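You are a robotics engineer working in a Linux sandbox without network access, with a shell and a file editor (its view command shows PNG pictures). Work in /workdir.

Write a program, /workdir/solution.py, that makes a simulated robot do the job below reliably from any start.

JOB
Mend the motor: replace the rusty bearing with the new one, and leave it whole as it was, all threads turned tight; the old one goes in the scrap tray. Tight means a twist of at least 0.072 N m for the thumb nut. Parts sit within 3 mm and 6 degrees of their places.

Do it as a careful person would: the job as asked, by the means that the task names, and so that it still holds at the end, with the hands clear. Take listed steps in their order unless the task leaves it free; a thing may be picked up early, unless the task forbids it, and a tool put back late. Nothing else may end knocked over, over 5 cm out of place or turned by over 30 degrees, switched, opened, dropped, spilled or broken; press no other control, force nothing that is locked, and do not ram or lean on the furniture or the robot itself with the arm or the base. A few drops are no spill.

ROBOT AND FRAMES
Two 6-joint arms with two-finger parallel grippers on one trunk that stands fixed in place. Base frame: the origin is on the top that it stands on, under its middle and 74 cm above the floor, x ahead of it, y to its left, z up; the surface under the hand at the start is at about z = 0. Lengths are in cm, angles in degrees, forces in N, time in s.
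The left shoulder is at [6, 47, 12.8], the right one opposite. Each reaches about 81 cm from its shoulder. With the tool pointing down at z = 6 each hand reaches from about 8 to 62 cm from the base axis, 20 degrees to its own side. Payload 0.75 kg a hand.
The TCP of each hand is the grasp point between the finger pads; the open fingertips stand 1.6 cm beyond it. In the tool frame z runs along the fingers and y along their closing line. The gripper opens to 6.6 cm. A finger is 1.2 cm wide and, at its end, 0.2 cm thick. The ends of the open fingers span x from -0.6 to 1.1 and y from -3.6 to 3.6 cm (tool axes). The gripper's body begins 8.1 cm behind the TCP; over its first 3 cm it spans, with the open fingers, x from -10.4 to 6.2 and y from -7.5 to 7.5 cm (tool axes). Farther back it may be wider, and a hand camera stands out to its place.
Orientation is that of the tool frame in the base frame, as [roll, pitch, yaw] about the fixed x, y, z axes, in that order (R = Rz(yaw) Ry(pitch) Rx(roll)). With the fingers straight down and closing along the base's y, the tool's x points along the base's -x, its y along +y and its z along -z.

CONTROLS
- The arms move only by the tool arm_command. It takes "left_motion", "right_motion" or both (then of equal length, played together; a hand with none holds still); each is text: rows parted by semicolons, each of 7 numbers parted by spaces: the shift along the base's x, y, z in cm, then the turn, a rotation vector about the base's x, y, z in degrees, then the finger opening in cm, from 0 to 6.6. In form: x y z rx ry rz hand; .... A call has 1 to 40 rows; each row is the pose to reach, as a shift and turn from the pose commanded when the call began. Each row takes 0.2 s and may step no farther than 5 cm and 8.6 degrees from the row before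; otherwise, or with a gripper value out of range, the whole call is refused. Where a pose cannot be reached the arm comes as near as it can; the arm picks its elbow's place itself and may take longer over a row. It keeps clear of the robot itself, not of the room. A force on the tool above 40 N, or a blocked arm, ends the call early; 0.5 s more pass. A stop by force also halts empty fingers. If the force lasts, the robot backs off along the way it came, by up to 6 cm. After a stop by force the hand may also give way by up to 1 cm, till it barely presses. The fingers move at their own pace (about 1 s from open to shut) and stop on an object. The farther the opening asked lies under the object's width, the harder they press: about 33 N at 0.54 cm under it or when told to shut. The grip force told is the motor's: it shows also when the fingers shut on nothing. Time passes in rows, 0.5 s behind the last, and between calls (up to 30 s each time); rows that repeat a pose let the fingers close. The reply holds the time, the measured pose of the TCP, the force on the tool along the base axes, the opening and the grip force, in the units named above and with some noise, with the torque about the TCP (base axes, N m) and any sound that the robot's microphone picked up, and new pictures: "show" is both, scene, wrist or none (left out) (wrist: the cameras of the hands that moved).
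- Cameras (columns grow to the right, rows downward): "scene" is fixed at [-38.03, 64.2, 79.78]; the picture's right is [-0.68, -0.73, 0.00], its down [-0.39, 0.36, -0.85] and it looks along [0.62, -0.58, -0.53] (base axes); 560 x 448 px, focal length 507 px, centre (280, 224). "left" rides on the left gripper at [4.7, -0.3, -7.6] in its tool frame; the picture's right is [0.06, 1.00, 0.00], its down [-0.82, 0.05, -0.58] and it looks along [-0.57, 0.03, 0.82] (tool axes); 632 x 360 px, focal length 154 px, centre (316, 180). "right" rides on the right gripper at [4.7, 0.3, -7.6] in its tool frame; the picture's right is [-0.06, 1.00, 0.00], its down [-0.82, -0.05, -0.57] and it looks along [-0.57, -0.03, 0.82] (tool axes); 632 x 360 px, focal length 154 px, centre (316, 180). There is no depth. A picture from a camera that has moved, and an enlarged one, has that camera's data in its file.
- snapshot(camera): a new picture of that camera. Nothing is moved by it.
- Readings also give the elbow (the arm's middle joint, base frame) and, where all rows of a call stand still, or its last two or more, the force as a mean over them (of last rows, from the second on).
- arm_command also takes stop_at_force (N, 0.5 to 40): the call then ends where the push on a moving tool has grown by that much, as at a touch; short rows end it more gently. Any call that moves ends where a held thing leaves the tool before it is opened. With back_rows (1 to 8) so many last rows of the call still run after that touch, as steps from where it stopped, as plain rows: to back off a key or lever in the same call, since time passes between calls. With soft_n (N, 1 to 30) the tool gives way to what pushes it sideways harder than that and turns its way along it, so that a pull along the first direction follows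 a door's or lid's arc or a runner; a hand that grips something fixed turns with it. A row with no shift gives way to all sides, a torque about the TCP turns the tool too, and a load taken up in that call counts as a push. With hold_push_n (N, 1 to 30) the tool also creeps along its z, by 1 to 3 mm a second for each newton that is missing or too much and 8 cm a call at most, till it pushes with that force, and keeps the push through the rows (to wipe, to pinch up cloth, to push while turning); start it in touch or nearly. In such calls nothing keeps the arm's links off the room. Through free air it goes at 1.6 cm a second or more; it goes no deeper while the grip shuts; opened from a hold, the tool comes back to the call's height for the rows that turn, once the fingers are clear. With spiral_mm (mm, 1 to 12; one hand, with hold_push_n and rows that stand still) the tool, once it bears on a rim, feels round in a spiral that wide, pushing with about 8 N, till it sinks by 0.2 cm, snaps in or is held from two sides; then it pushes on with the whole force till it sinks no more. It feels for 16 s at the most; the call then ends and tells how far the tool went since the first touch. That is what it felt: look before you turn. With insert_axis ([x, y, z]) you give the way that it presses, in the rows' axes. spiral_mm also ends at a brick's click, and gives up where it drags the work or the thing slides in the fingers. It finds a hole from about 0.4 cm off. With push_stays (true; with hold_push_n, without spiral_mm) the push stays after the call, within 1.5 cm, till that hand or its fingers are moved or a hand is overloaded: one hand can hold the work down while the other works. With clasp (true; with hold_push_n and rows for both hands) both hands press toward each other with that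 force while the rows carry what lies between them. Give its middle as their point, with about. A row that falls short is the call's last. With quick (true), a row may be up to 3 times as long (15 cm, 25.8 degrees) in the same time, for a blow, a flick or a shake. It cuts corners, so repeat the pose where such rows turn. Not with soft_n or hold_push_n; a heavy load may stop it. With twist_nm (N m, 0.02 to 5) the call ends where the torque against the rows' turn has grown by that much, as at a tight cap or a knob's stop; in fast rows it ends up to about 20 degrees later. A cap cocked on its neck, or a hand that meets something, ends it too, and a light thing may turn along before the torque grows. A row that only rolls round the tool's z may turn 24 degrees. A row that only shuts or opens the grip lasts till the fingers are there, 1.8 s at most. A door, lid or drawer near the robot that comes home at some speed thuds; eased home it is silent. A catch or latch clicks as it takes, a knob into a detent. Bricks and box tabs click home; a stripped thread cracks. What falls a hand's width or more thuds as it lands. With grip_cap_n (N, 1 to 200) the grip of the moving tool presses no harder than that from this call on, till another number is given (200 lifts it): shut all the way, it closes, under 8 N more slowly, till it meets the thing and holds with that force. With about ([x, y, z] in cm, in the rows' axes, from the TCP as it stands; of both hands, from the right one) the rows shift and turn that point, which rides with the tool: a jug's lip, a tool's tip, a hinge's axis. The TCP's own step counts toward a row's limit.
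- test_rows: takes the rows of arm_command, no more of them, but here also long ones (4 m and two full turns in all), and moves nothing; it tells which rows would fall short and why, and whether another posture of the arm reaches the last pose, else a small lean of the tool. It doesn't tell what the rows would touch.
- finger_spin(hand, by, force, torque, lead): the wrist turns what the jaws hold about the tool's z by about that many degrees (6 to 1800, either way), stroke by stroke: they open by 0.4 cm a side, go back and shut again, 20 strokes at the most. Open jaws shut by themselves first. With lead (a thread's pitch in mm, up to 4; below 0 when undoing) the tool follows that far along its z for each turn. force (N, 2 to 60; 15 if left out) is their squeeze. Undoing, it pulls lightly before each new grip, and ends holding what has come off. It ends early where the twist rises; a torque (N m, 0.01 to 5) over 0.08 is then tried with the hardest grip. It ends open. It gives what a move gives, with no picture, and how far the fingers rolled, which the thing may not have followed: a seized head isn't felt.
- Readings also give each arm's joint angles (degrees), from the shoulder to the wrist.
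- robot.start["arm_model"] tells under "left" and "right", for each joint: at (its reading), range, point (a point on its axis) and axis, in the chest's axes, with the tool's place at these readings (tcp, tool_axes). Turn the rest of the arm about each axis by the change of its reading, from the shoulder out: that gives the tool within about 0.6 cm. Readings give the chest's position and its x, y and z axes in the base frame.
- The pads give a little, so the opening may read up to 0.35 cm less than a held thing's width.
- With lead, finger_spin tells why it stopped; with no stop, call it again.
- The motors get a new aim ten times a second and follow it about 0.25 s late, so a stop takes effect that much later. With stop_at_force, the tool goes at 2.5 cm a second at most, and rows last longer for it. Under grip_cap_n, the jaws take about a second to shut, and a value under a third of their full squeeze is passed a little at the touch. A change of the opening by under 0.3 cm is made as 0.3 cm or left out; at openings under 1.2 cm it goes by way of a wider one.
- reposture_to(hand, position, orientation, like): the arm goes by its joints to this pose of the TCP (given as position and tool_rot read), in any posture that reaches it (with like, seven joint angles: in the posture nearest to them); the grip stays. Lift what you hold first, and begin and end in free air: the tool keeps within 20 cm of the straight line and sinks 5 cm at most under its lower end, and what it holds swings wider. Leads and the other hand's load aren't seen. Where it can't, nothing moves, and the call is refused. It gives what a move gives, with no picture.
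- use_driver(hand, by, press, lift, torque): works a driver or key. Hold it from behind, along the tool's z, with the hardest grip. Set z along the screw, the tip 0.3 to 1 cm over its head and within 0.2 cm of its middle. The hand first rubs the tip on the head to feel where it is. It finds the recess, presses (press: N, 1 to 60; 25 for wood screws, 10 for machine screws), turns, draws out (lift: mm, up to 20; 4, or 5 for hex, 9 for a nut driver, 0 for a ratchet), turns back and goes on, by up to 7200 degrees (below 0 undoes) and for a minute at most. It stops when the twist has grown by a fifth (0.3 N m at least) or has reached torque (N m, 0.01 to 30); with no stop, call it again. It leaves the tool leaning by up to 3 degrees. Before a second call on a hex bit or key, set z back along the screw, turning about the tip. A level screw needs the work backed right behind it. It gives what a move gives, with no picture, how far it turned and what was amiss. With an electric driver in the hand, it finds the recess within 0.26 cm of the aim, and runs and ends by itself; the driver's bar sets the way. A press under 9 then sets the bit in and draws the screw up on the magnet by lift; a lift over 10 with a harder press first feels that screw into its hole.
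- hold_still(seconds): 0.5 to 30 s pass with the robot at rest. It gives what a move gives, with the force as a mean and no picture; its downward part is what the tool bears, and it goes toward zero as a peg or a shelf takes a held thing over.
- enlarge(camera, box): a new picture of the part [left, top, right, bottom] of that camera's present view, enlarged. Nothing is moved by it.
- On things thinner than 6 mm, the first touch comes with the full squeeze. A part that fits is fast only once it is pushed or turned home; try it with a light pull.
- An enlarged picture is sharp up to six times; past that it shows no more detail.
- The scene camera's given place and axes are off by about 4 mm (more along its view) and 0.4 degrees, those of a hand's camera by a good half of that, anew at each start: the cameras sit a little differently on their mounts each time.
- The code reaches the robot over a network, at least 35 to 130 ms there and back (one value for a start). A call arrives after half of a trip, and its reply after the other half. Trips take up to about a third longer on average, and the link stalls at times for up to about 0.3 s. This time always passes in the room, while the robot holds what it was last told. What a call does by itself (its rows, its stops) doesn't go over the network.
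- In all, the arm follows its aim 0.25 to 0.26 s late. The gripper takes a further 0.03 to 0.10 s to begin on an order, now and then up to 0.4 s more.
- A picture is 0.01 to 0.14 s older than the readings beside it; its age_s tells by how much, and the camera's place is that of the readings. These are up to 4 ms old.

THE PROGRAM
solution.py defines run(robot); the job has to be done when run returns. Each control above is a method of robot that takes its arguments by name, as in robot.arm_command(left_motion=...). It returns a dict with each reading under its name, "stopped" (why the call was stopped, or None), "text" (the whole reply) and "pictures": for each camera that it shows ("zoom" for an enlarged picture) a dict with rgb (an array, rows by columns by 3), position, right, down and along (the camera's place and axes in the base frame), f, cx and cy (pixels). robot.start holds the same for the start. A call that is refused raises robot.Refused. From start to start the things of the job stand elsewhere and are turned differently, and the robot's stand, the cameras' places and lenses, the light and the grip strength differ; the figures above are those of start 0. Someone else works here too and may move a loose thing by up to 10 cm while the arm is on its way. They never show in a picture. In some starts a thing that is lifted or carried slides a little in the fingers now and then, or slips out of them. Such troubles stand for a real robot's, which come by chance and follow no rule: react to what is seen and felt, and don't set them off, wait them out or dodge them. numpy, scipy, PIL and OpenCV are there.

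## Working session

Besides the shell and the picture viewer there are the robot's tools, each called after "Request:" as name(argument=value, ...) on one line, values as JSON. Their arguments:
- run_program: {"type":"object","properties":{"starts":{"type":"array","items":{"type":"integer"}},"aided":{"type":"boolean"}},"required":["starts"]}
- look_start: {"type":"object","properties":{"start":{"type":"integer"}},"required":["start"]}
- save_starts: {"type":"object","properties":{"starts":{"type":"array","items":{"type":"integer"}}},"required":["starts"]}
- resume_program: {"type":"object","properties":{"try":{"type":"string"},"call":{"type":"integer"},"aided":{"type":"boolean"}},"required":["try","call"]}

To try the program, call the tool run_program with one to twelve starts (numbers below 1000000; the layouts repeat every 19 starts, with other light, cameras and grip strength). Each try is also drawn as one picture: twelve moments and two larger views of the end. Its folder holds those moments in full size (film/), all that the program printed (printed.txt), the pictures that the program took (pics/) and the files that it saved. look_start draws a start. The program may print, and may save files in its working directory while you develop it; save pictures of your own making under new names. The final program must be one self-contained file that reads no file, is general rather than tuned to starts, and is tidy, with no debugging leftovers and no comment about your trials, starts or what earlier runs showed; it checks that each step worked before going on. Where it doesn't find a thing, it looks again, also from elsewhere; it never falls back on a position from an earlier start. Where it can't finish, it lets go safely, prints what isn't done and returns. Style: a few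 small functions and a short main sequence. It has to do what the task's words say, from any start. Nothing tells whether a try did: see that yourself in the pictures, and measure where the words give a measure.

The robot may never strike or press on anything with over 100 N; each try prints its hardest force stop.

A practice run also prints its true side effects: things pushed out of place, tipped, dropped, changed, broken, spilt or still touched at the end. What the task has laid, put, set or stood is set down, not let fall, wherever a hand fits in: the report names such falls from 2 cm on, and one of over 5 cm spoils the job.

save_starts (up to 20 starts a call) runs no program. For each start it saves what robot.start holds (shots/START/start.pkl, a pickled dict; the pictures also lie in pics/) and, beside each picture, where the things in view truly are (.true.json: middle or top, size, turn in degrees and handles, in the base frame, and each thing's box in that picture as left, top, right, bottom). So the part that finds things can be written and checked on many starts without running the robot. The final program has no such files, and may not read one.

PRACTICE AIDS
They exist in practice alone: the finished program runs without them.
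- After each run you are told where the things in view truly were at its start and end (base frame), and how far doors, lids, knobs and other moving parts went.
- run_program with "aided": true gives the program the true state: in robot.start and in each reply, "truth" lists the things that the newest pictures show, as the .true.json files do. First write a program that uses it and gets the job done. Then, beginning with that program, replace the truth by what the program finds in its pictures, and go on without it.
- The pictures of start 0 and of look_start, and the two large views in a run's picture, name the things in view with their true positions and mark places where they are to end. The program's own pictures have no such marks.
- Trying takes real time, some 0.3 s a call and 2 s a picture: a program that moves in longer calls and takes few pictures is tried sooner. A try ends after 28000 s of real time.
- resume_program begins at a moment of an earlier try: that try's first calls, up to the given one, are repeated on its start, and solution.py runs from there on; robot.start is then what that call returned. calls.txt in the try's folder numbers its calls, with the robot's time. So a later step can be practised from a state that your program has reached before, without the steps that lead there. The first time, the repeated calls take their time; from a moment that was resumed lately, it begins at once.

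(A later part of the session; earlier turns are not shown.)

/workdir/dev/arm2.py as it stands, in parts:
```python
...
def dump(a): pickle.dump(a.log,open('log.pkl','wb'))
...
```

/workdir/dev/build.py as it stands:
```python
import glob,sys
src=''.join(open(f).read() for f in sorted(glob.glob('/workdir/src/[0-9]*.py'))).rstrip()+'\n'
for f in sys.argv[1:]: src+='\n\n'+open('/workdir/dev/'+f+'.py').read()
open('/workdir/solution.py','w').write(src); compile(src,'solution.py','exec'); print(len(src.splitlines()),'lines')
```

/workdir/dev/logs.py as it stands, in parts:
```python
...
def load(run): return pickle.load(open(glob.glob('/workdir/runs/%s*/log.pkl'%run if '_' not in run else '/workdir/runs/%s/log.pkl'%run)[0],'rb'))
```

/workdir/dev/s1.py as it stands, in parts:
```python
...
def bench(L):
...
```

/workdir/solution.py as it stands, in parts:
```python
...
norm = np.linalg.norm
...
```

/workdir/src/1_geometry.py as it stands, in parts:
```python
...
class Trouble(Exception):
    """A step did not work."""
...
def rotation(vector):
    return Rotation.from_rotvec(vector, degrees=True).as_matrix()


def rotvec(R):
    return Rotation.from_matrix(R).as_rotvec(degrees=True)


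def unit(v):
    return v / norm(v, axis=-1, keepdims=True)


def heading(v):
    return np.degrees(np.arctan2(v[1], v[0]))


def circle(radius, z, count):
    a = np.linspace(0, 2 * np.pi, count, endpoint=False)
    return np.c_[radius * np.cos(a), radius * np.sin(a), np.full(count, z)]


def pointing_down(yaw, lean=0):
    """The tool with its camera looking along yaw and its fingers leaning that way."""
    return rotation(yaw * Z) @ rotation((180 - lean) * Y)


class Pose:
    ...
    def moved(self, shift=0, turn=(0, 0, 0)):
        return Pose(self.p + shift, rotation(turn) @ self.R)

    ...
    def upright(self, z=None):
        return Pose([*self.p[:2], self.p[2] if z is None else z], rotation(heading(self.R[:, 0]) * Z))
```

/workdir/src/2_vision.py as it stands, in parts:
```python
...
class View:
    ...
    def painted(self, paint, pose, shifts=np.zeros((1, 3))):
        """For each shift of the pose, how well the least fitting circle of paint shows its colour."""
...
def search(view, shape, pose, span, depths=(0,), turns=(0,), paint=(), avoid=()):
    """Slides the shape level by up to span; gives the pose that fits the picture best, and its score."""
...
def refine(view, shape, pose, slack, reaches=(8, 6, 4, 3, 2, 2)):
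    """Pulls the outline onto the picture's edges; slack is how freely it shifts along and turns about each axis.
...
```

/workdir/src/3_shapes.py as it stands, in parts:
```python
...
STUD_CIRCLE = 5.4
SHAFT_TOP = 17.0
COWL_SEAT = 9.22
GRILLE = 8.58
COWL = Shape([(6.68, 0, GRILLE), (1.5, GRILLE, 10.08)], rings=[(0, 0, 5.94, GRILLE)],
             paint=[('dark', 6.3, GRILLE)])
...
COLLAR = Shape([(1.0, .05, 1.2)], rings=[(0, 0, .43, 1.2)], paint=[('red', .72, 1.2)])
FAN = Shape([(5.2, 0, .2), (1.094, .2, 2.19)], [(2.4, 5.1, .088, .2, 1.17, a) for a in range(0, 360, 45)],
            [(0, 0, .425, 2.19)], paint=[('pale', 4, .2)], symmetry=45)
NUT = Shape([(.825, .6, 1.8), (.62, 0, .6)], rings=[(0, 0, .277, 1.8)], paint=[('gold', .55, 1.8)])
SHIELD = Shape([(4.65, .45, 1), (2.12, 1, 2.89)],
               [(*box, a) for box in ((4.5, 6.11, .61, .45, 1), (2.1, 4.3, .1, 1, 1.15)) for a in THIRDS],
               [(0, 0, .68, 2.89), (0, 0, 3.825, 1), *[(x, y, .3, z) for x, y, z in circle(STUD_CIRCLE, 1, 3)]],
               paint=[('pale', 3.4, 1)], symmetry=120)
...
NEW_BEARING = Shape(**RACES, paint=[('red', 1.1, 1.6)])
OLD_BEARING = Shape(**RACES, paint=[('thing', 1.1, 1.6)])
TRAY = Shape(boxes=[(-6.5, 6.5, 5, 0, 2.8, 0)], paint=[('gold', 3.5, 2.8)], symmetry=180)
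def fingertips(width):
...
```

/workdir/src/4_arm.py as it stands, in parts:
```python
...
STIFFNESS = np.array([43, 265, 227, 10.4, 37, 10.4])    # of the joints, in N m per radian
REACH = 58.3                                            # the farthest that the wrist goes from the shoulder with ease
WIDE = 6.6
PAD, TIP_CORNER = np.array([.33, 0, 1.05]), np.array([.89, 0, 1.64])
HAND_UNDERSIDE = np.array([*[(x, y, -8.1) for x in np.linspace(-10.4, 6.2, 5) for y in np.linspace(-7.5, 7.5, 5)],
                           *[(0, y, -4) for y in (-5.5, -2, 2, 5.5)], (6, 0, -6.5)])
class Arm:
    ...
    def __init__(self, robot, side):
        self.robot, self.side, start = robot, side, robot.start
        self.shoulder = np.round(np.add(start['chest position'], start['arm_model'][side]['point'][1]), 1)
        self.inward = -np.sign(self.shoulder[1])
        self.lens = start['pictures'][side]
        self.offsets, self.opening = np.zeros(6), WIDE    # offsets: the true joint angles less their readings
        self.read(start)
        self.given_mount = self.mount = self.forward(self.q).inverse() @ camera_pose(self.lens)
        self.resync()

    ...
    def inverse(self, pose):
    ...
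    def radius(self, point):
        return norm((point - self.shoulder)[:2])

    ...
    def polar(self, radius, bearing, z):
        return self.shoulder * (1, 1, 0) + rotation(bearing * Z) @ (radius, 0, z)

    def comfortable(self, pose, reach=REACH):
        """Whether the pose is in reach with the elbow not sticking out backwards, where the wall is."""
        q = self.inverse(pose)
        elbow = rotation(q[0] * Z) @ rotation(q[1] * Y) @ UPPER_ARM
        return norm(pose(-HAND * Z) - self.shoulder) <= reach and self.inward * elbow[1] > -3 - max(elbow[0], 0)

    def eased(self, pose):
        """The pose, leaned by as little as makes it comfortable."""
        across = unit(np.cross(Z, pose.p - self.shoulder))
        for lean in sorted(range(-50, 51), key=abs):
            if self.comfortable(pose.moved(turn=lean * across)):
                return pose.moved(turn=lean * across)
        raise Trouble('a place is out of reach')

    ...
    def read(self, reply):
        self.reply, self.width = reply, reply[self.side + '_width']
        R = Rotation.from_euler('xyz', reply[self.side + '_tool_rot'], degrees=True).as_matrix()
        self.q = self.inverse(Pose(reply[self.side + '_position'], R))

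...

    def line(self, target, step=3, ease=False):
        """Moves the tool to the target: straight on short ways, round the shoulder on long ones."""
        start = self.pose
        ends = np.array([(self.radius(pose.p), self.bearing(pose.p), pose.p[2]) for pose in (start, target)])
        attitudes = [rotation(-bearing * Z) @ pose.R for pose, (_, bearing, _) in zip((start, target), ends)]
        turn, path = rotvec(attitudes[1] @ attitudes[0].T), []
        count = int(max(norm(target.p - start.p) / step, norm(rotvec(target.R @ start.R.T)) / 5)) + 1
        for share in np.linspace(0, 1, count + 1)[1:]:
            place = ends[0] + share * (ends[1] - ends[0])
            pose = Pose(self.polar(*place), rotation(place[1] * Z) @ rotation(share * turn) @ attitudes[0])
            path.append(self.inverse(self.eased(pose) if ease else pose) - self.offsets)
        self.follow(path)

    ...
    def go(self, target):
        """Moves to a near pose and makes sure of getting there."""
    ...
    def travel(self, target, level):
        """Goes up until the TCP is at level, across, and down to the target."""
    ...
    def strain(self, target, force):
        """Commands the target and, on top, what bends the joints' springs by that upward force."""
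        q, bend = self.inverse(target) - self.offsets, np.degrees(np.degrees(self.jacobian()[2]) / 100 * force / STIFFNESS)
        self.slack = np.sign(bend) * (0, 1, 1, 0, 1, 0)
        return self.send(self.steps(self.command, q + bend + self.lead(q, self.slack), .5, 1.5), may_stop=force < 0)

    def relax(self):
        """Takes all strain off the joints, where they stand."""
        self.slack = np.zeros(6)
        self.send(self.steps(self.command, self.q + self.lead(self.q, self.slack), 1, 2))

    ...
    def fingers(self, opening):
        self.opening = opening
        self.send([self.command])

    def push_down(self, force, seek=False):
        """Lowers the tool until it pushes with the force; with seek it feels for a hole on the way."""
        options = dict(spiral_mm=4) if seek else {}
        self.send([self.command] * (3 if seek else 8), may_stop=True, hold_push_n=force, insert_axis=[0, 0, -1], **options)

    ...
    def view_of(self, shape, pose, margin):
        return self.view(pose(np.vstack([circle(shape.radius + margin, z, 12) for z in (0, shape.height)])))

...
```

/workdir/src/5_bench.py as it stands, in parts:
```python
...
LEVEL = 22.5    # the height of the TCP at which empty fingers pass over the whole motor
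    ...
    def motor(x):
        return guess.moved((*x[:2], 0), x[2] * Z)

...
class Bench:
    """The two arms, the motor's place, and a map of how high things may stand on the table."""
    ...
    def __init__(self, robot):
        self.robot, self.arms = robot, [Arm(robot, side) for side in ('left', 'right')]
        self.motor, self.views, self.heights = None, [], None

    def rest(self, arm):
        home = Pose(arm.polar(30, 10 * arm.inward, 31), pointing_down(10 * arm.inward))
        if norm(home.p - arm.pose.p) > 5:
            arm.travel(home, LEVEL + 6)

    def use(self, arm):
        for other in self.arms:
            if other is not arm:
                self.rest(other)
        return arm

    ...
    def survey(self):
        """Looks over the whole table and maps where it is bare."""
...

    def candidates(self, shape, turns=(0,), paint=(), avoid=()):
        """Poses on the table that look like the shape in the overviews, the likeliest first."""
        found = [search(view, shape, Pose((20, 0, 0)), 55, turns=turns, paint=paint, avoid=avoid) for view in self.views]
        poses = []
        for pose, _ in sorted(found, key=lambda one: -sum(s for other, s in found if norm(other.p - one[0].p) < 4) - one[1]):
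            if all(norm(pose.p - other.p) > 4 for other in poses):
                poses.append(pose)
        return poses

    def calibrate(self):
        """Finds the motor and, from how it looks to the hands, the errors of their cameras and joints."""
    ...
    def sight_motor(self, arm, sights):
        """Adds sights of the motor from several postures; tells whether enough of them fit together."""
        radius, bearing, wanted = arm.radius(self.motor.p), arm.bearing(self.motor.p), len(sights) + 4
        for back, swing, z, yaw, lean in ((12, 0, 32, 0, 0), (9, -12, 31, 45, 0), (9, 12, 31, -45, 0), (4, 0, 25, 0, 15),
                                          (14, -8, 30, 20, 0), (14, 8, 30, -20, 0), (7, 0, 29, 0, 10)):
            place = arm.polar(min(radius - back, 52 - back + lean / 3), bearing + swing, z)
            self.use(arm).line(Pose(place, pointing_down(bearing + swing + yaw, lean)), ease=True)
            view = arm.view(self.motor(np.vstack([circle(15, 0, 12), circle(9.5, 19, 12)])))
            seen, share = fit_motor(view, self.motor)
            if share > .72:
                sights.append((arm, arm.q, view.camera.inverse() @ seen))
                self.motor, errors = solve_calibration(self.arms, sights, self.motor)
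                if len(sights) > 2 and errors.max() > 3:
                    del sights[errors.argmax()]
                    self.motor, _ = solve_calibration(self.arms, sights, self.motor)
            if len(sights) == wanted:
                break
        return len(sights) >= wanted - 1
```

View /tmp/m.png

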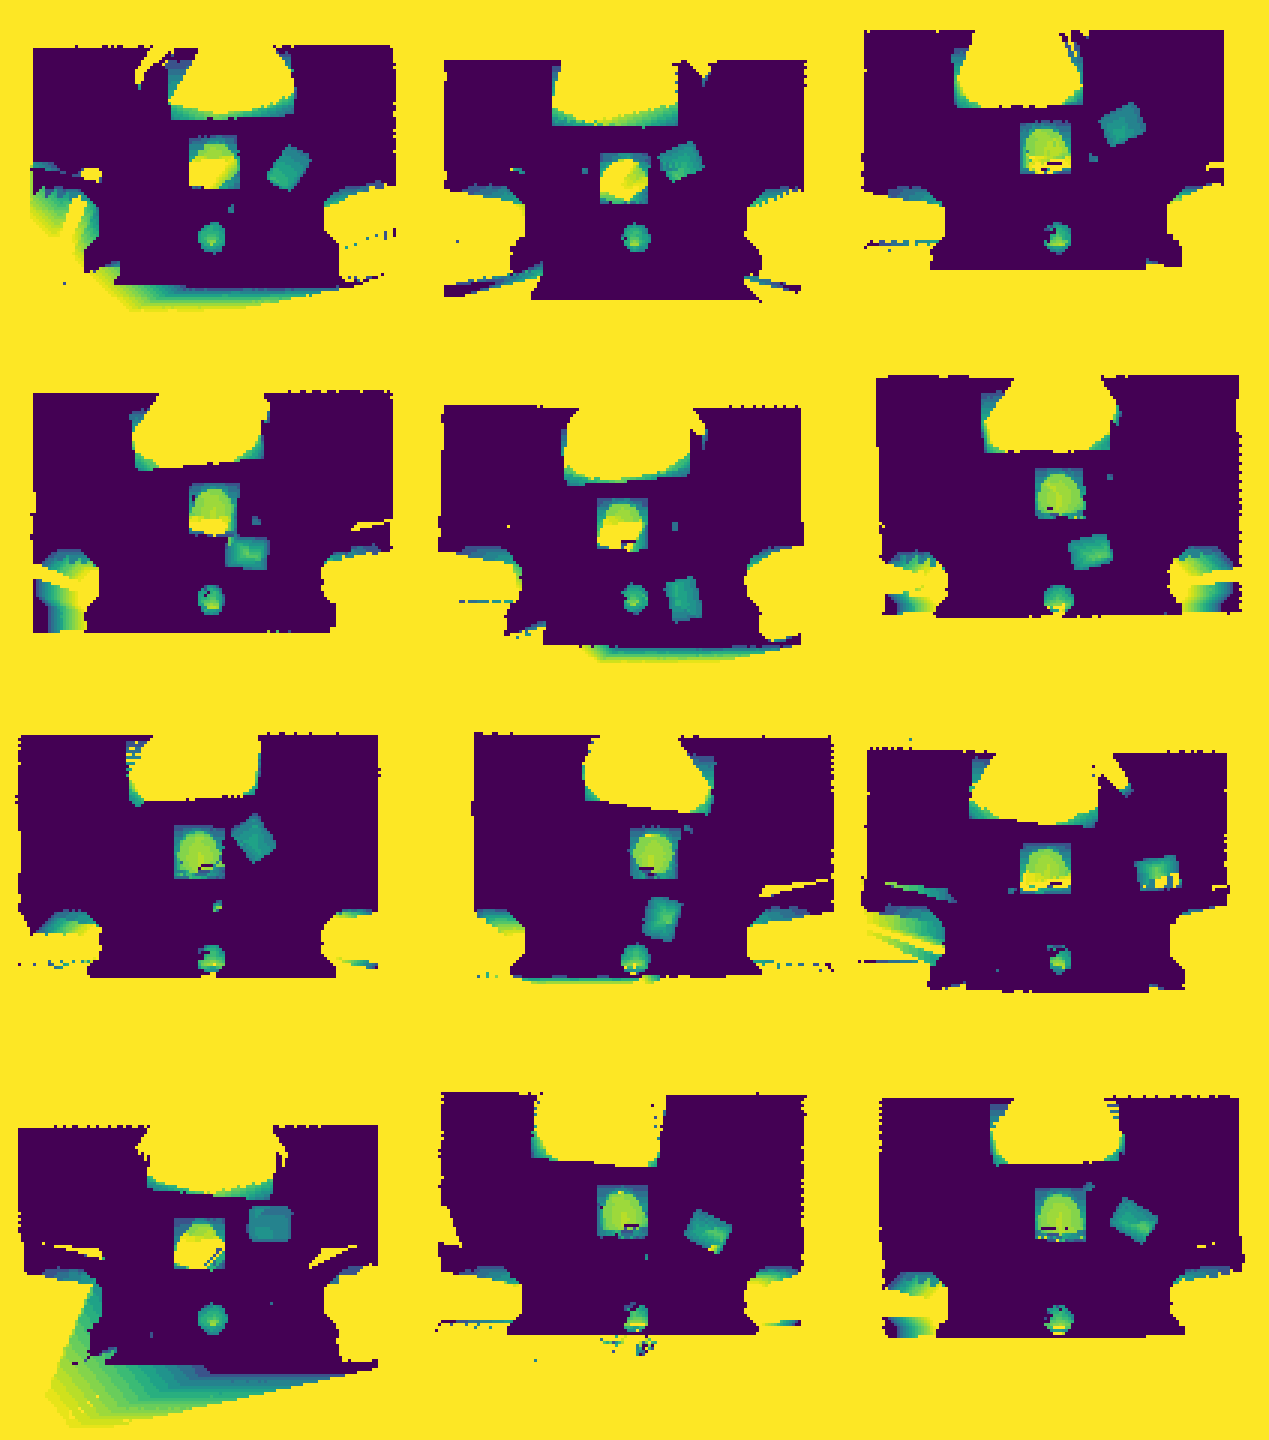

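```bash
cd /workdir; python3 - <<'E'
s=open('src/4_arm.py').read()
s=s.replace("""REACH = 58.3                                            # the farthest that the wrist goes from the shoulder with ease
""","""REACH, UTMOST = 58.3, 59.9                              # how far the wrist goes from the shoulder: with ease, at most
""")
s=s.replace('''    def eased(self, pose):
        """The pose, leaned by as little as makes it comfortable."""
        across = unit(np.cross(Z, pose.p - self.shoulder))
        for lean in sorted(range(-50, 51), key=abs):
            if self.comfortable(pose.moved(turn=lean * across)):''','''    def eased(self, pose, reach):
        """The pose, leaned by as little as makes it comfortable."""
        across = unit(np.cross(Z, pose.p - self.shoulder))
        for lean in sorted(range(-50, 51), key=abs):
            if self.comfortable(pose.moved(turn=lean * across), reach):''')
s=s.replace("def line(self, target, step=3, ease=False):","def line(self, target, step=3, reach=UTMOST):")
s=s.replace("self.inverse(self.eased(pose) if ease else pose)","self.inverse(self.eased(pose, reach))")
s=s.replace("ease=True","reach=REACH")
s=s.replace("""        self.offsets, self.opening = np.zeros(6), WIDE    # offsets: the true joint angles less their readings
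""","""        self.offsets = np.zeros(6)    # the true joint angles less their readings
        self.opening, self.load = WIDE, None
""")
open('src/4_arm.py','w').write(s)
s=open('src/5_bench.py').read()
s=s.replace("ease=True","reach=REACH")
s=s.replace("self.motor, self.views, self.heights = None, [], None","self.motor, self.views, self.heights, self.things = None, [], None, []")
s=s.replace('''    def candidates(self''','''    def relief(self, without):
        """The map with the motor opened and with the known things at their last places, but for one."""
        def within(radius, point):
            return norm((self.CELLS - point)[..., :2], axis=2) < radius

        heights = np.where(within(9.5, self.motor.p), np.minimum(self.heights, 13.5), self.heights)
        heights[within(1.5, self.motor.p)] = SHAFT_TOP
        for thing in self.things:
            if thing is not without and not thing.on_motor():
                cells = within(thing.shape.radius + .5, thing.pose.p)
                heights[cells] = np.maximum(heights[cells], thing.shape.height)
        return heights

    def headroom(self, heights, tool):
        """How far the body of the hand stays above the map."""
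        points = tool(HAND_UNDERSIDE)
        cells = np.clip(np.round(points - self.CELLS[0, 0]).astype(int)[:, :2], 0, np.array(heights.shape) - 1)
        return (points[:, 2] - heights[tuple(cells.T)]).min()

    def nearest(self, point):
        return min(self.arms, key=lambda arm: arm.radius(point))

    def candidates(self''')
open('src/5_bench.py','w').write(s)
E
cat > src/6_parts.py <<'E'
# ---------------------------------------------------------------- finding and holding things

class Thing:
    """Something on the bench, and the pose in which it was seen last."""

    def __init__(self, name, shape, pose):
        self.name, self.shape, self.pose = name, shape, pose

    def on_motor(self):
        return self.pose.p[2] > 5

    def turns(self, step):
        """The turns about its axis that make it look different."""
        return range(-self.shape.symmetry // 2, self.shape.symmetry // 2, step) or (0,)


class Part(Thing):
    """A part of the motor.

    width: where the fingers take it; tips: how high above its foot they then end; gates: heights of its foot at which
    it is centred on its way down; pressing: for a push fit, the opening with which the fingertips press it home.
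    """
    pad, reach = PAD, REACH

    def __init__(self, name, shape, seat, arm, width, tips, gates, pressing=None):
        super().__init__(name, shape, seat)
        self.seat, self.arm, self.width, self.tips, self.gates, self.pressing = seat, arm, width, tips, gates, pressing
        self.opening, self.seats_seen = width + 1.3, {}
        self.grip = self.plan_grip()    # the tool's pose in the part's frame

    def plan_grip(self, least_lean=0):
        """The most upright grip with which the arm can lift the part off its seat."""
        for lean in range(least_lean, 40):
            R = pointing_down(self.arm.bearing(self.seat.p), lean)
            tool = Pose(self.seat.p - (*(R @ self.pad)[:2], (R @ TIP_CORNER)[2] - self.tips), R)
            if self.arm.comfortable(tool.moved(self.lift() * Z), self.reach):
                return self.seat.inverse() @ tool
        raise Trouble(f'the {self.name} is out of reach')

    def lift(self):
        return self.gates[0] + .7 - self.seat.p[2]

    def target(self):
        """Its seat, as its arm saw it."""
        return self.seats_seen.get(self.arm, self.seat)

    def level(self):
        """The height of the TCP at which it passes over the motor."""
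        return max(LEVEL, SHAFT_TOP + 2 + self.grip.p[2])

    def hover(self):
        return (self.pose @ self.grip).moved((self.shape.height - self.tips + 2) * Z)


class Nut(Part):
    """It is held on the axis of the last joint, with the fingers as upright as the arm can have them."""
    pad, reach = PAD * Z, UTMOST

    def lift(self):
        return .5


def look(arm, thing, span, turns=(0,)):
    """Looks for the thing within span of its last pose, which is updated; tells whether it was seen."""
    view = arm.view_of(thing.shape, thing.pose, span + .3)
    pose, _ = search(view, thing.shape, thing.pose, span, depths=(0, -.3, .3, -.7, .7), turns=turns)
    pose, share = refine(view, thing.shape, pose, (.5, .5, .5, 1.5, 1.5, 2 if thing.shape.symmetry else .01))
    seen = share > .6 and view.painted(thing.shape.paint, pose)[0] > .4
    if seen:
        thing.pose = pose
    return seen


def guesses(bench, arm, thing):
    """Where the thing may be: at its last place, near that, or anywhere on the table."""
    last = thing.pose
    yield last
    if last.p[2] < 5:
        arm.line(Pose(arm.polar(arm.radius(last.p) - 6, arm.bearing(last.p), LEVEL), pointing_down(arm.bearing(last.p))),
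                 reach=REACH)
        yield search(arm.view(), thing.shape, last, 14, turns=thing.turns(8))[0]
    bench.survey()
    yield from bench.candidates(thing.shape, thing.turns(8))[:3]


def best_turn(bench, part, pose, leans=(0,)):
    """The turn of the part's pose that leaves its look the same, and the grip, that give the hand most room."""
    arm, heights, options = part.arm, bench.relief(part), []
    for least_lean, turn in product(leans, range(-180, 180, 15)):
        grip = part.plan_grip(least_lean) if least_lean else part.grip
        turned = pose.moved(turn=turn * Z)
        roll = abs(arm.inverse(turned @ grip)[5])
        if turn % (part.shape.symmetry or 1) == 0 and roll < 150 and arm.comfortable(turned @ grip):
            room = min(bench.headroom(heights, (turned @ grip).moved(shift)) for shift in circle(1, 0, 4))
            options.append((100 * min(room, 1) - least_lean - abs(turn) / 10 - max(roll, 45) / 5, turned, grip))
    if not options:
        raise Trouble(f'the {part.name} is out of reach')
    return max(options, key=lambda option: option[0])[1:]


def find(bench, part):
    """Brings the open fingers over the part and sees exactly where it is."""
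    arm = part.arm
    for guess in guesses(bench, arm, part):
        part.pose, part.grip = guess, part.plan_grip()
        if not part.on_motor():
            part.pose, part.grip = best_turn(bench, part, guess.upright(), leans=(0, 10, 20, 30))
        bench.use(arm).opening = part.opening
        arm.travel(part.hover(), LEVEL)
        if look(arm, part, 2, part.turns(4)):
            return
    raise Trouble(f'the {part.name} was not found')


def close_in(part):
    """Lowers the open fingers round the part."""
    for rise in (part.shape.height - part.tips + .4, 0):
        part.arm.go((part.pose.upright() @ part.grip).moved(rise * Z))
        if not look(part.arm, part, .5):
            raise Trouble(f'the {part.name} is not between the fingers')
    part.arm.go(part.pose.upright() @ part.grip)


def grasp(part):
    arm = part.arm
    arm.fingers(0)
    if not -.36 < arm.width - part.width < .06:
        raise Trouble(f'the fingers did not get the {part.name}')
    arm.load = part


def see_in_hand(part):
    """Updates the grip from a look at the held part."""
    arm = part.arm
    part.pose = arm.pose @ part.grip.inverse()
    if arm.width < part.width - .5 or not any(look(arm, part, span, range(-6, 7, 3)) for span in (.4, 1.2)):
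        raise Trouble(f'the {part.name} is not in the hand')
    part.grip = part.pose.inverse() @ arm.pose


def pull_off(part):
    """Draws a push fit off its seat."""
    arm, start = part.arm, part.arm.pose
    for rise in np.arange(.5, 6, .5):
        arm.strain(start.moved(rise * Z), 8)
        if arm.pose.p[2] > start.p[2] + 2:
            return
    raise Trouble(f'the {part.name} does not come off')


def take(bench, part):
    """Picks the part up, from the motor or from the table."""
    arm = part.arm
    if arm.load is not part:
        find(bench, part)
        close_in(part)
        if part.on_motor():
            part.seats_seen.setdefault(arm, part.pose)
        grasp(part)
        start = arm.pose
        if part.on_motor() and part.pressing:
            pull_off(part)
        arm.line(start.moved(max(part.gates[0] + .7 - part.pose.p[2] if part.on_motor() else 0, 1.5) * Z), step=1)
    see_in_hand(part)


def let_go(part):
    """Opens the fingers from a part that has come to rest; tells whether it is still seen there."""
    arm = part.arm
    arm.relax()
    part.pose = arm.pose @ part.grip.inverse()
    arm.fingers(part.opening)
    arm.load = None
    return look(arm, part, .6)


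def back_off(arm, rise=5):
    arm.line(arm.pose.moved(rise * Z))


def set_down(part, place):
    """Carries the held part to a place on the table or in the tray and lets go of it there."""
    arm = part.arm
    arm.travel((place @ part.grip).moved(4 * Z), part.level())
    see_in_hand(part)
    arm.go((place @ part.grip).moved(.9 * Z))
    arm.push_down(3)
    if abs((arm.pose @ part.grip.inverse()).p[2] - place.p[2]) > .9:
        raise Trouble(f'the {part.name} did not come down on its place')
    let_go(part)
    back_off(arm)


def parking_place(bench, part):
    """A bare place for the held part, near the motor and with room for the hand."""
    arm, heights = part.arm, bench.relief(part)
    room = distance_transform_edt(heights == 0) - part.shape.radius
    radii = norm((bench.CELLS - arm.shoulder)[..., :2], axis=2)
    merit = 10 * np.minimum(room, 3.5 + part.shape.height / 2) - norm(bench.CELLS - bench.motor.p, axis=2)
    usable = (room > 2) & (radii > 27) & (radii < 47) & (abs(bench.CELLS[..., 1]) < 42)
    for place in bench.CELLS[usable][np.argsort(-merit[usable])]:
        pose = Pose(place, rotation((arm.bearing(place) - arm.bearing(part.seat.p)) * Z) @ part.seat.R)
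        tools = [(pose @ part.grip).moved(shift) for shift in circle(2, 0, 4)]
        if all(bench.headroom(heights, tool) > 1 and arm.comfortable(tool) for tool in tools):
            return pose
    raise Trouble(f'there is no room for the {part.name}')


E
cat > src/7_job.py <<'E'
# ---------------------------------------------------------------- the steps of the job

STROKE = 160          # the last joint turns a nut between minus and plus this angle
TIGHT = .11           # N m


def take_off(bench, part):
    take(bench, part)
    set_down(part, parking_place(bench, part))


def scrap(bench, part, tray):
    """Sets the part down in the middle of the tray."""
    arm = part.arm
    take(bench, part)
    for tray.pose in guesses(bench, arm, tray):
        bench.use(arm).travel(Pose(arm.polar(arm.radius(tray.pose.p) - 4, arm.bearing(tray.pose.p), 17),
                                   pointing_down(arm.bearing(tray.pose.p))), LEVEL)
        if look(arm, tray, 3, tray.turns(6)):
            middle = Pose((*tray.pose.p[:2], TRAY_FLOOR), part.pose.upright().R)
            return set_down(part, best_turn(bench, part, middle)[0])
    raise Trouble('the scrap tray was not found')


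def lower_onto_seat(part):
    """Threads the held part on and lets it sink as far as it goes lightly."""
    arm, seat = part.arm, part.target()
    arm.travel((Pose((*seat.p[:2], part.gates[0] + .7), seat.R) @ part.grip), part.level())
    for gate in part.gates:
        see_in_hand(part)
        arm.go(Pose((*seat.p[:2], gate), seat.R) @ part.grip)
    arm.push_down(4, seek=True)
    see_in_hand(part)
    if part.pose.p[2] > part.gates[-1] - .45:
        raise Trouble(f'the {part.name} did not slide on')


def press_home(part):
    """Presses on the top of a push fit with both fingertips."""
    arm, seat = part.arm, part.target()
    R = (seat.upright() @ part.plan_grip(3)).R
    home = Pose(seat(part.shape.height * Z) - R @ TIP_CORNER, R)
    above = home.moved((part.pose.p[2] - seat.p[2] + .6) * Z)
    arm.travel(above.moved(Z), LEVEL)
    arm.fingers(part.pressing)
    arm.go(above)
    for force in range(4, 41, 3):
        reply = arm.strain(Pose((*home.p[:2], max(arm.pose.p[2] - .3, home.p[2] - .1)), R), -force)
        if reply['stopped'] or 'snap' in str(reply.get('heard')):
            break
    arm.relax()
    arm.line(above)
    part.pose = seat


def seated(part, tolerance=.15):
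    """Whether the part, as seen last, sits as it or its old fellow did."""
    error = part.target().inverse() @ part.pose
    turn = rotvec(error.R) * (1, 1, part.shape.symmetry > 0)
    return norm(error.p) < tolerance and norm(turn) < 4


def put_on(bench, part):
    """Brings the part to its seat and makes sure that it is home."""
    if part.arm.load is part or not part.on_motor() or not part.pressing:
        take(bench, part)
        lower_onto_seat(part)
        let_go(part)
    if part.pressing:
        back_off(part.arm, part.shape.height - part.tips + 1)
        press_home(part)
        find(bench, part)
        close_in(part)
    back_off(part.arm, part.shape.height - part.tips + 1)
    if not seated(part):
        raise Trouble(f'the {part.name} is not home')


def stroke(nut, way):
    """Turns the nut by one stroke, to tighten (1) or to undo (-1); gives how far it went before it got tight."""
    arm = nut.arm
    arm.roll(-way * STROKE)
    tool = nut.target().upright() @ nut.plan_grip()
    arm.go(tool @ Pose(R=rotation((arm.q[5] + arm.offsets[5] - arm.inverse(tool)[5]) * Z)))
    grasp(nut)
    arm.load, start = None, arm.q[5]
    arm.roll(way * STROKE, may_stop=True, **(dict(twist_nm=TIGHT) if way > 0 else {}))
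    turned = abs(arm.q[5] - start)
    arm.relax()
    arm.fingers(nut.opening)
    return turned


def undo(bench, nut):
    """Unscrews the nut and parks it."""
    if nut.on_motor() and nut.arm.load is not nut:
        find(bench, nut)
        close_in(nut)
        nut.seats_seen.setdefault(nut.arm, nut.pose)
        for _ in range(9):
            stroke(nut, -1)
        nut.arm.roll(0)
        back_off(nut.arm, 2)
    take_off(bench, nut)


def do_up(bench, nut):
    """Sets the nut on its stud and turns it tight."""
    if nut.arm.load is nut or not nut.on_motor():
        take(bench, nut)
        lower_onto_seat(nut)
        let_go(nut)
    else:
        find(bench, nut)
        close_in(nut)
    tight = any(stroke(nut, 1) < 60 for _ in range(12))
    nut.arm.roll(0)
    close_in(nut)
    back_off(nut.arm, 2.5)
    if not (tight and seated(nut)):
        raise Trouble(f'a {nut.name} is not tight')


def locate_nuts(bench, fan):
    """The seats of the three nuts, from a look at their brass round the shaft."""
    arm, axis = bench.use(fan.arm), fan.target().upright(NUT_SEAT)
    bearing = arm.bearing(axis.p)
    for back in (4, 7, 2):
        arm.opening = WIDE
        arm.travel(Pose(arm.polar(arm.radius(axis.p) - back, bearing, LEVEL), pointing_down(bearing, 10)), LEVEL)
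        view = arm.view_of(SHIELD, axis, 1.5)
        studs = [circle(STUD_CIRCLE, 0, 3) @ rotation(turn * Z).T for turn in range(0, 120, 2)]
        brass = [view.painted(NUT.paint, axis, three).sum() for three in studs]
        if max(brass) > 1.2:
            return [Pose(axis.p + stud) for stud in studs[np.argmax(brass)]]
    raise Trouble('the thumb nuts were not found')


def recover(bench):
    """After a trouble: takes the strain off the arms, opens empty hands and lifts them clear."""
    for arm in bench.arms:
        arm.relax()
        if arm.load and arm.width < arm.load.width - .5:
            arm.load = None
        if not arm.load and arm.opening < arm.width:
            arm.fingers(min(arm.width + 1.3, WIDE))
        if arm.pose.p[2] < LEVEL - 1:
            back_off(arm, min(LEVEL - arm.pose.p[2], 8))


def persist(step, bench, *things):
    """Does a step, with new tries after troubles."""
    for tries_left in range(4, -1, -1):
        try:
            if tries_left < 4:
                recover(bench)
            return step(bench, *things)
        except (Trouble, bench.robot.Refused) as trouble:
            if not tries_left:
                raise Trouble(trouble)


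E
cat > src/8_main.py <<'E'
def on_shaft(bench, z, turn=0):
    return Pose(bench.motor.p + z * Z, rotation(turn * Z))


def step_list(bench, S):
    def setup():
        bench.calibrate()
        bench.survey()
        S['tray'] = tray = Thing('scrap tray', TRAY, bench.candidates(TRAY, range(0, 180, 10))[0])
        arm = bench.nearest(bench.motor.p)
        S['cowl'] = Part('fan cowl', COWL, on_shaft(bench, COWL_SEAT), arm, 3.0, 8.78, (17.6, 14.2, 11.5), pressing=.8)
        S['collar'] = Part('collar', COLLAR, on_shaft(bench, 15.9), arm, 2.0, .2, (17.3,), pressing=1.1)
        S['fan'] = Part('fan wheel', FAN, on_shaft(bench, 13.7), arm, 2.2, .55, (17.3,))
        spare = bench.candidates(NEW_BEARING)[0]
        S['new'] = Part('new bearing', NEW_BEARING, on_shaft(bench, 11.4), bench.nearest(spare.p), 3.2, .25, (17.4, 14.0), pressing=1.6)
        S['new'].pose = spare
        S['old'] = Part('rusty bearing', OLD_BEARING, on_shaft(bench, 11.4), bench.nearest(tray.pose.p), 3.2, -.2, (17.4,), pressing=1.6)
        bench.things += [S[k] for k in ('tray', 'cowl', 'collar', 'fan', 'new', 'old')]

    def nuts():
        seats = persist(locate_nuts, bench, S['fan'])
        S['nuts'] = [Nut('thumb nut', NUT, seat, bench.nearest(seat.p), 1.7, .75, (13.6,)) for seat in seats]
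        S['shield'] = Part('end shield', SHIELD, on_shaft(bench, 10.6, heading(seats[0].p - S['fan'].target().p)), S['fan'].arm, 4.3, 1.4, (17.4, 13.2))
        bench.things += [*S['nuts'], S['shield']]

    def measure_seat():
        old, new = S['old'], S['new']
        scrapper = old.arm
        for old.arm in {new.arm} - {scrapper}:
            persist(find, bench, old)
            close_in(old)
            old.seats_seen[old.arm] = old.pose
            back_off(old.arm, 6)
        old.arm, new.seats_seen = scrapper, old.seats_seen

    yield 'setup', setup
    for k in ('cowl', 'collar', 'fan'):
        yield 'off ' + k, lambda: persist(take_off, bench, S[k])
    yield 'nuts', nuts
    for k in range(3):
        yield f'undo {k}', lambda: persist(undo, bench, S['nuts'][k])
    yield 'off shield', lambda: persist(take_off, bench, S['shield'])
    yield 'seat', measure_seat
    yield 'scrap', lambda: persist(scrap, bench, S['old'], S['tray'])
    for k in ('new', 'shield'):
        yield 'on ' + k, lambda: persist(put_on, bench, S[k])
    for k in (2, 1, 0):
        yield f'do up {k}', lambda: persist(do_up, bench, S['nuts'][k])
    for k in ('fan', 'collar', 'cowl'):
        yield 'on ' + k, lambda: persist(put_on, bench, S[k])
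    yield 'rest', lambda: [bench.rest(arm) for arm in bench.arms]
E
sed -i 's/^COWL_SEAT = 9.22/COWL_SEAT = 9.22\nNUT_SEAT = 11.6\nTRAY_FLOOR = .4/' src/3_shapes.py
cat > dev/hooks.py <<'E'
# ======== DEV HOOKS ========
import pickle as _pk, time as _time, os as _os, sys as _sys, io as _io
np.set_printoptions(precision=2,suppress=True,linewidth=200)
LOG=[]; _R={}; _F=open('log.txt','a')
class Spy:
    def __init__(s,r): s._r=r; s.start=r.start; s.Refused=r.Refused; s.n=0; s.t=0; s.truth=r.start.get('truth')
    def __getattr__(s,name):
        if name.startswith('_'): raise AttributeError(name)
        def f(**k):
            try: r=getattr(s._r,name)(**k)
            except s.Refused as e: s.n+=1; say('REFUSED',name,str(e)[:200]); raise
            s.n+=1; s.t=r.get('time',s.t)
            if r.get('truth'): s.truth=r['truth']
            if r.get('stopped'): say('STOP',name,r['stopped'][:170])
            if r.get('heard'): say('HEARD',r['heard'])
            if 'spiral_mm' in k: say('SPIRAL',[l for l in r['text'].split('\n') if 'touch' in l or 'spiral' in l or 'felt' in l][:2])
            return r
        return f
def say(*a): print('%4d %6.1f'%(_R['r'].n,_R['r'].t),*a,file=_F,flush=True)
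def _pack(v): return dict(jpg=cv2.imencode('.jpg',v.rgb,[1,97,cv2.IMWRITE_JPEG_SAMPLING_FACTOR,0x111111])[1],free=np.packbits(v.free>.5),f=v.f,centre=v.centre,camera=(v.camera.p,v.camera.R))
def keep(tag,view,**k): LOG.append(dict(tag=tag,n=_R['r'].n,view=_pack(view),truth=_R['r'].truth,**k))
def flush(): _pk.dump(LOG,open('log.pkl','wb'))
def _wrap(owner,name,after):
    old=getattr(owner,name) if isinstance(owner,type) else owner[name]
    def new(*a,**k):
        r=old(*a,**k); after(r,*a,**k); return r
    setattr(owner,name,new) if isinstance(owner,type) else owner.__setitem__(name,new)
G=globals()
_wrap(G,'fit_motor',lambda r,view,guess:(say('motor',r[0].p,rotvec(r[0].R),'%.2f'%r[1])))
_wrap(G,'solve_calibration',lambda r,arms,sights,guess:(len(sights)%4==0 or r[1].max()>3) and say('solve',r[0].p,'%.2f'%heading(r[0].R[:,0]),[a.offsets for a in arms],r[1]))
_wrap(G,'refine',lambda r,view,*a,**k:_R.update(fit=(view,*r)))
def _truth(name,p):
    key={'collar':'collar','rusty bearing':'bearing','new bearing':'bearing'}.get(name,name)
    T=[t for t in _R['r'].truth or [] if key in t['name'] and 'centre' in t]
    if not T: return ''
    t=min(T,key=lambda t:norm(np.array(t['centre'][:2])-p[:2])); return 'true %s foot %.1f tilt %s yaw %s'%(t['centre'][:2],t['foot_top_z'][0],t['tilt'],t['yaw'])
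def _look(r,arm,thing,span,turns=None):
    view,pose,share=_R['fit']; shape=[k for k,v in G.items() if v is thing.shape]
    rel=arm.pose.inverse()(pose.p)
    say('look' if r else 'MISS',thing.name,arm.side[0],span,pose.p,'tilt',np.round(np.degrees(pose.R[:2,2]),1),'yaw %.1f'%heading(pose.R[:,0]),'%.2f/%.2f'%(share,view.painted(thing.shape.paint,pose)[0]),'rel',rel,'w%.2f'%arm.width,_truth(thing.name,pose.p))
    keep('look',view,name=thing.name,shape=shape,pose=(pose.p,pose.R),share=share,ok=r,tool=(arm.pose.p,arm.pose.R),width=arm.width,span=span)
_wrap(G,'look',_look)
def _st(arm): return arm.pose.p,'F',np.array(arm.reply[arm.side+'_contact_force']),'w%.2f'%arm.width
_wrap(Arm,'go',lambda r,arm,t:(norm(arm.pose.p-t.p)>.12 or norm(rotvec(t.R@arm.pose.R.T))>1) and say('  go err',arm.pose.p-t.p,'%.1f'%norm(rotvec(t.R@arm.pose.R.T))))
_wrap(Arm,'push_down',lambda r,arm,*a,**k:say('  push_down',*_st(arm)))
_wrap(Arm,'strain',lambda r,arm,t,f:say('  strain',f,'%.2f'%t.p[2],*_st(arm)))
_wrap(Arm,'roll',lambda r,arm,a,**k:arm.opening==0 and say('  roll',a,'%.0f'%arm.q[5],*_st(arm),'Tz',arm.reply[arm.side+'_wrist_torque'][2]))
_wrap(G,'grasp',lambda r,part:isinstance(part,Nut) or say('  grasp',*_st(part.arm)))
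_wrap(G,'parking_place',lambda r,b,part:say('  park',part.name,r.p))
_wrap(Bench,'survey',lambda r,b:([keep('survey',v) for v in b.views],say('survey')))
_T=Trouble.__init__
def _ti(s,*a): _T(s,*a); say('TROUBLE',*a); _R.setdefault('troubles',[]).append('%d %s'%(_R['r'].n,str(a[0])[:50]))
Trouble.__init__=_ti
class _P(_pk.Pickler):
    def persistent_id(s,o):
        if o is _R['r']: return 'robot'
        if isinstance(o,Shape): return [k for k,v in G.items() if v is o][0]
        if isinstance(o,type) and G.get(o.__name__) is o: return o.__name__
        if isinstance(o,View): return 'none'
class _U(_pk.Unpickler):
    def persistent_load(s,k): return _R['r'] if k=='robot' else G.get(k)
def run(robot):
    _R['r']=robot=Spy(robot); done=None
    if RESUME:
        bench,S,done,robot.n=_U(open('/workdir/runs/%s/ck%d.pkl'%RESUME,'rb')).load()
        for arm in bench.arms: arm.read(robot.start)
        PATCH(bench,S)
    else: bench,S=Bench(robot),{}
    try:
        for name,step in step_list(bench,S):
            if done:
                done=None if name==done else done; continue
            say('=====',name); step(); _P(open('ck%d.pkl'%robot.n,'wb')).dump((bench,S,name,robot.n))
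            if name==UNTIL: break
        print('finished',name,robot.n,robot.t)
    except Trouble as e: print('GAVE UP in',name,e)
    finally: flush(); print(_R.get('troubles',[])[:8])
RESUME=None; UNTIL=None
def PATCH(bench,S): pass
E
cat > dev/b.sh <<'E'
#!/bin/bash
# usage: b.sh [UNTIL] [run call] ; extra code in dev/x.py when X=1
cd /workdir; : > dev/opt.py
[ -n "$1" ] && [ "$1" != - ] && echo "UNTIL='$1'" >> dev/opt.py
[ -n "$2" ] && echo "RESUME=('$2',$3)" >> dev/opt.py
python3 dev/build.py hooks opt ${X:+x}
E
chmod +x dev/b.sh; dev/b.sh nuts
```

```text
1181 lines
```

Request:
run_program(starts=[0,4,13], aided=true)

```text
start 0: the program ran to its end; ended at 238 s after 222 calls; force stops 0; side effects: none; picture: runs/029_start0/film.png
truly, at the start (base frame, cm): new bearing middle [9.5, -6.6, 0.8], turned -85.0 degrees; fan wheel middle [25.0, -1.0, 14.8], turned -90.0 degrees; fan cowl middle [25.0, -1.0, 14.3], turned -90.0 degrees; scrap tray top [22.8, -25.6, 0.4], turned 146.0 degrees; scrap tray middle [22.8, -25.6, 1.4], turned 146.0 degrees; leaflet middle [49.1, -6.4, 13.3], turned -87.0 degrees
truly, at the end (base frame, cm): new bearing middle [9.5, -6.6, 0.8], turned -85.0 degrees; end shield middle [25.7, -1.0, 12.1], turned -90.0 degrees; fan wheel middle [44.1, -40.8, 1.1], turned -148.0 degrees; thumb nut middle [30.4, -1.0, 12.5], turned -90.0 degrees; thumb nut middle [22.3, 3.7, 12.5], turned -90.0 degrees; thumb nut middle [22.3, -5.7, 12.5], turned -90.0 degrees; fan collar middle [34.0, -34.7, 0.6], turned -128.0 degrees; fan cowl middle [-2.6, -19.2, 5.1], turned -39.0 degrees; scrap tray top [22.8, -25.6, 0.4], turned 146.0 degrees; leaflet middle [49.1, -6.4, 13.3], turned -87.0 degrees; scrap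 tray middle [22.8, -25.6, 1.4], turned 146.0 degrees
finished nuts 222 237.8
[]

start 4: the program ran to its end; ended at 253 s after 227 calls; force stops 0; side effects: none; picture: runs/029_start4/film.png
truly, at the start (base frame, cm): new bearing middle [10.6, -2.0, 0.8], turned -22.0 degrees; fan wheel middle [30.0, -1.0, 14.8], turned -90.0 degrees; fan cowl middle [30.0, -1.0, 14.3], turned -90.0 degrees; scrap tray top [29.6, -19.4, 0.4], turned -111.0 degrees; scrap tray middle [29.6, -19.4, 1.4], turned -111.0 degrees; leaflet middle [56.8, -8.4, 13.3], turned -86.0 degrees
truly, at the end (base frame, cm): new bearing middle [10.6, -2.0, 0.8], turned -22.0 degrees; end shield middle [30.7, -1.0, 12.1], turned -90.0 degrees; fan wheel middle [2.1, -17.2, 1.1], turned -53.0 degrees; thumb nut middle [35.4, -1.0, 12.5], turned -90.0 degrees; thumb nut middle [27.3, 3.7, 12.5], turned -90.0 degrees; thumb nut middle [27.3, -5.7, 12.5], turned -90.0 degrees; fan collar middle [13.1, -17.9, 0.6], turned -85.0 degrees; fan cowl middle [39.6, -40.5, 5.1], turned -133.0 degrees; scrap tray middle [29.6, -19.4, 1.4], turned -111.0 degrees; leaflet middle [56.8, -8.4, 13.3], turned -86.0 degrees
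finished nuts 227 252.9
[]

start 13: the program ran to its end; ended at 256 s after 229 calls; force stops 0; side effects: none; picture: runs/029_start13/film.png
truly, at the start (base frame, cm): new bearing middle [17.5, -2.3, 0.8], turned 57.0 degrees; fan wheel middle [35.0, 4.0, 14.8], turned -90.0 degrees; fan cowl middle [35.0, 4.0, 14.3], turned -90.0 degrees; scrap tray top [39.5, -14.5, 0.4], turned 36.0 degrees; scrap tray middle [39.5, -14.5, 1.4], turned 36.0 degrees; leaflet middle [62.2, 6.3, 13.3], turned -88.0 degrees
truly, at the end (base frame, cm): new bearing middle [17.5, -2.3, 0.8], turned 57.0 degrees; end shield middle [35.7, 4.0, 12.1], turned -90.0 degrees; fan wheel middle [17.8, 21.8, 1.1], turned -99.0 degrees; thumb nut middle [40.4, 4.0, 12.5], turned -90.0 degrees; thumb nut middle [32.3, 8.7, 12.5], turned -90.0 degrees; thumb nut middle [32.3, -0.7, 12.5], turned -90.0 degrees; fan collar middle [15.8, 11.0, 0.6], turned -103.0 degrees; fan cowl middle [34.6, 27.8, 5.1], turned -67.0 degrees; scrap tray top [39.5, -14.5, 0.4], turned 36.0 degrees; scrap tray middle [39.5, -14.5, 1.4], turned 36.0 degrees; leaflet middle [62.2, 6.3, 13.3], turned -88.0 degrees
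finished nuts 229 255.8
[]
```

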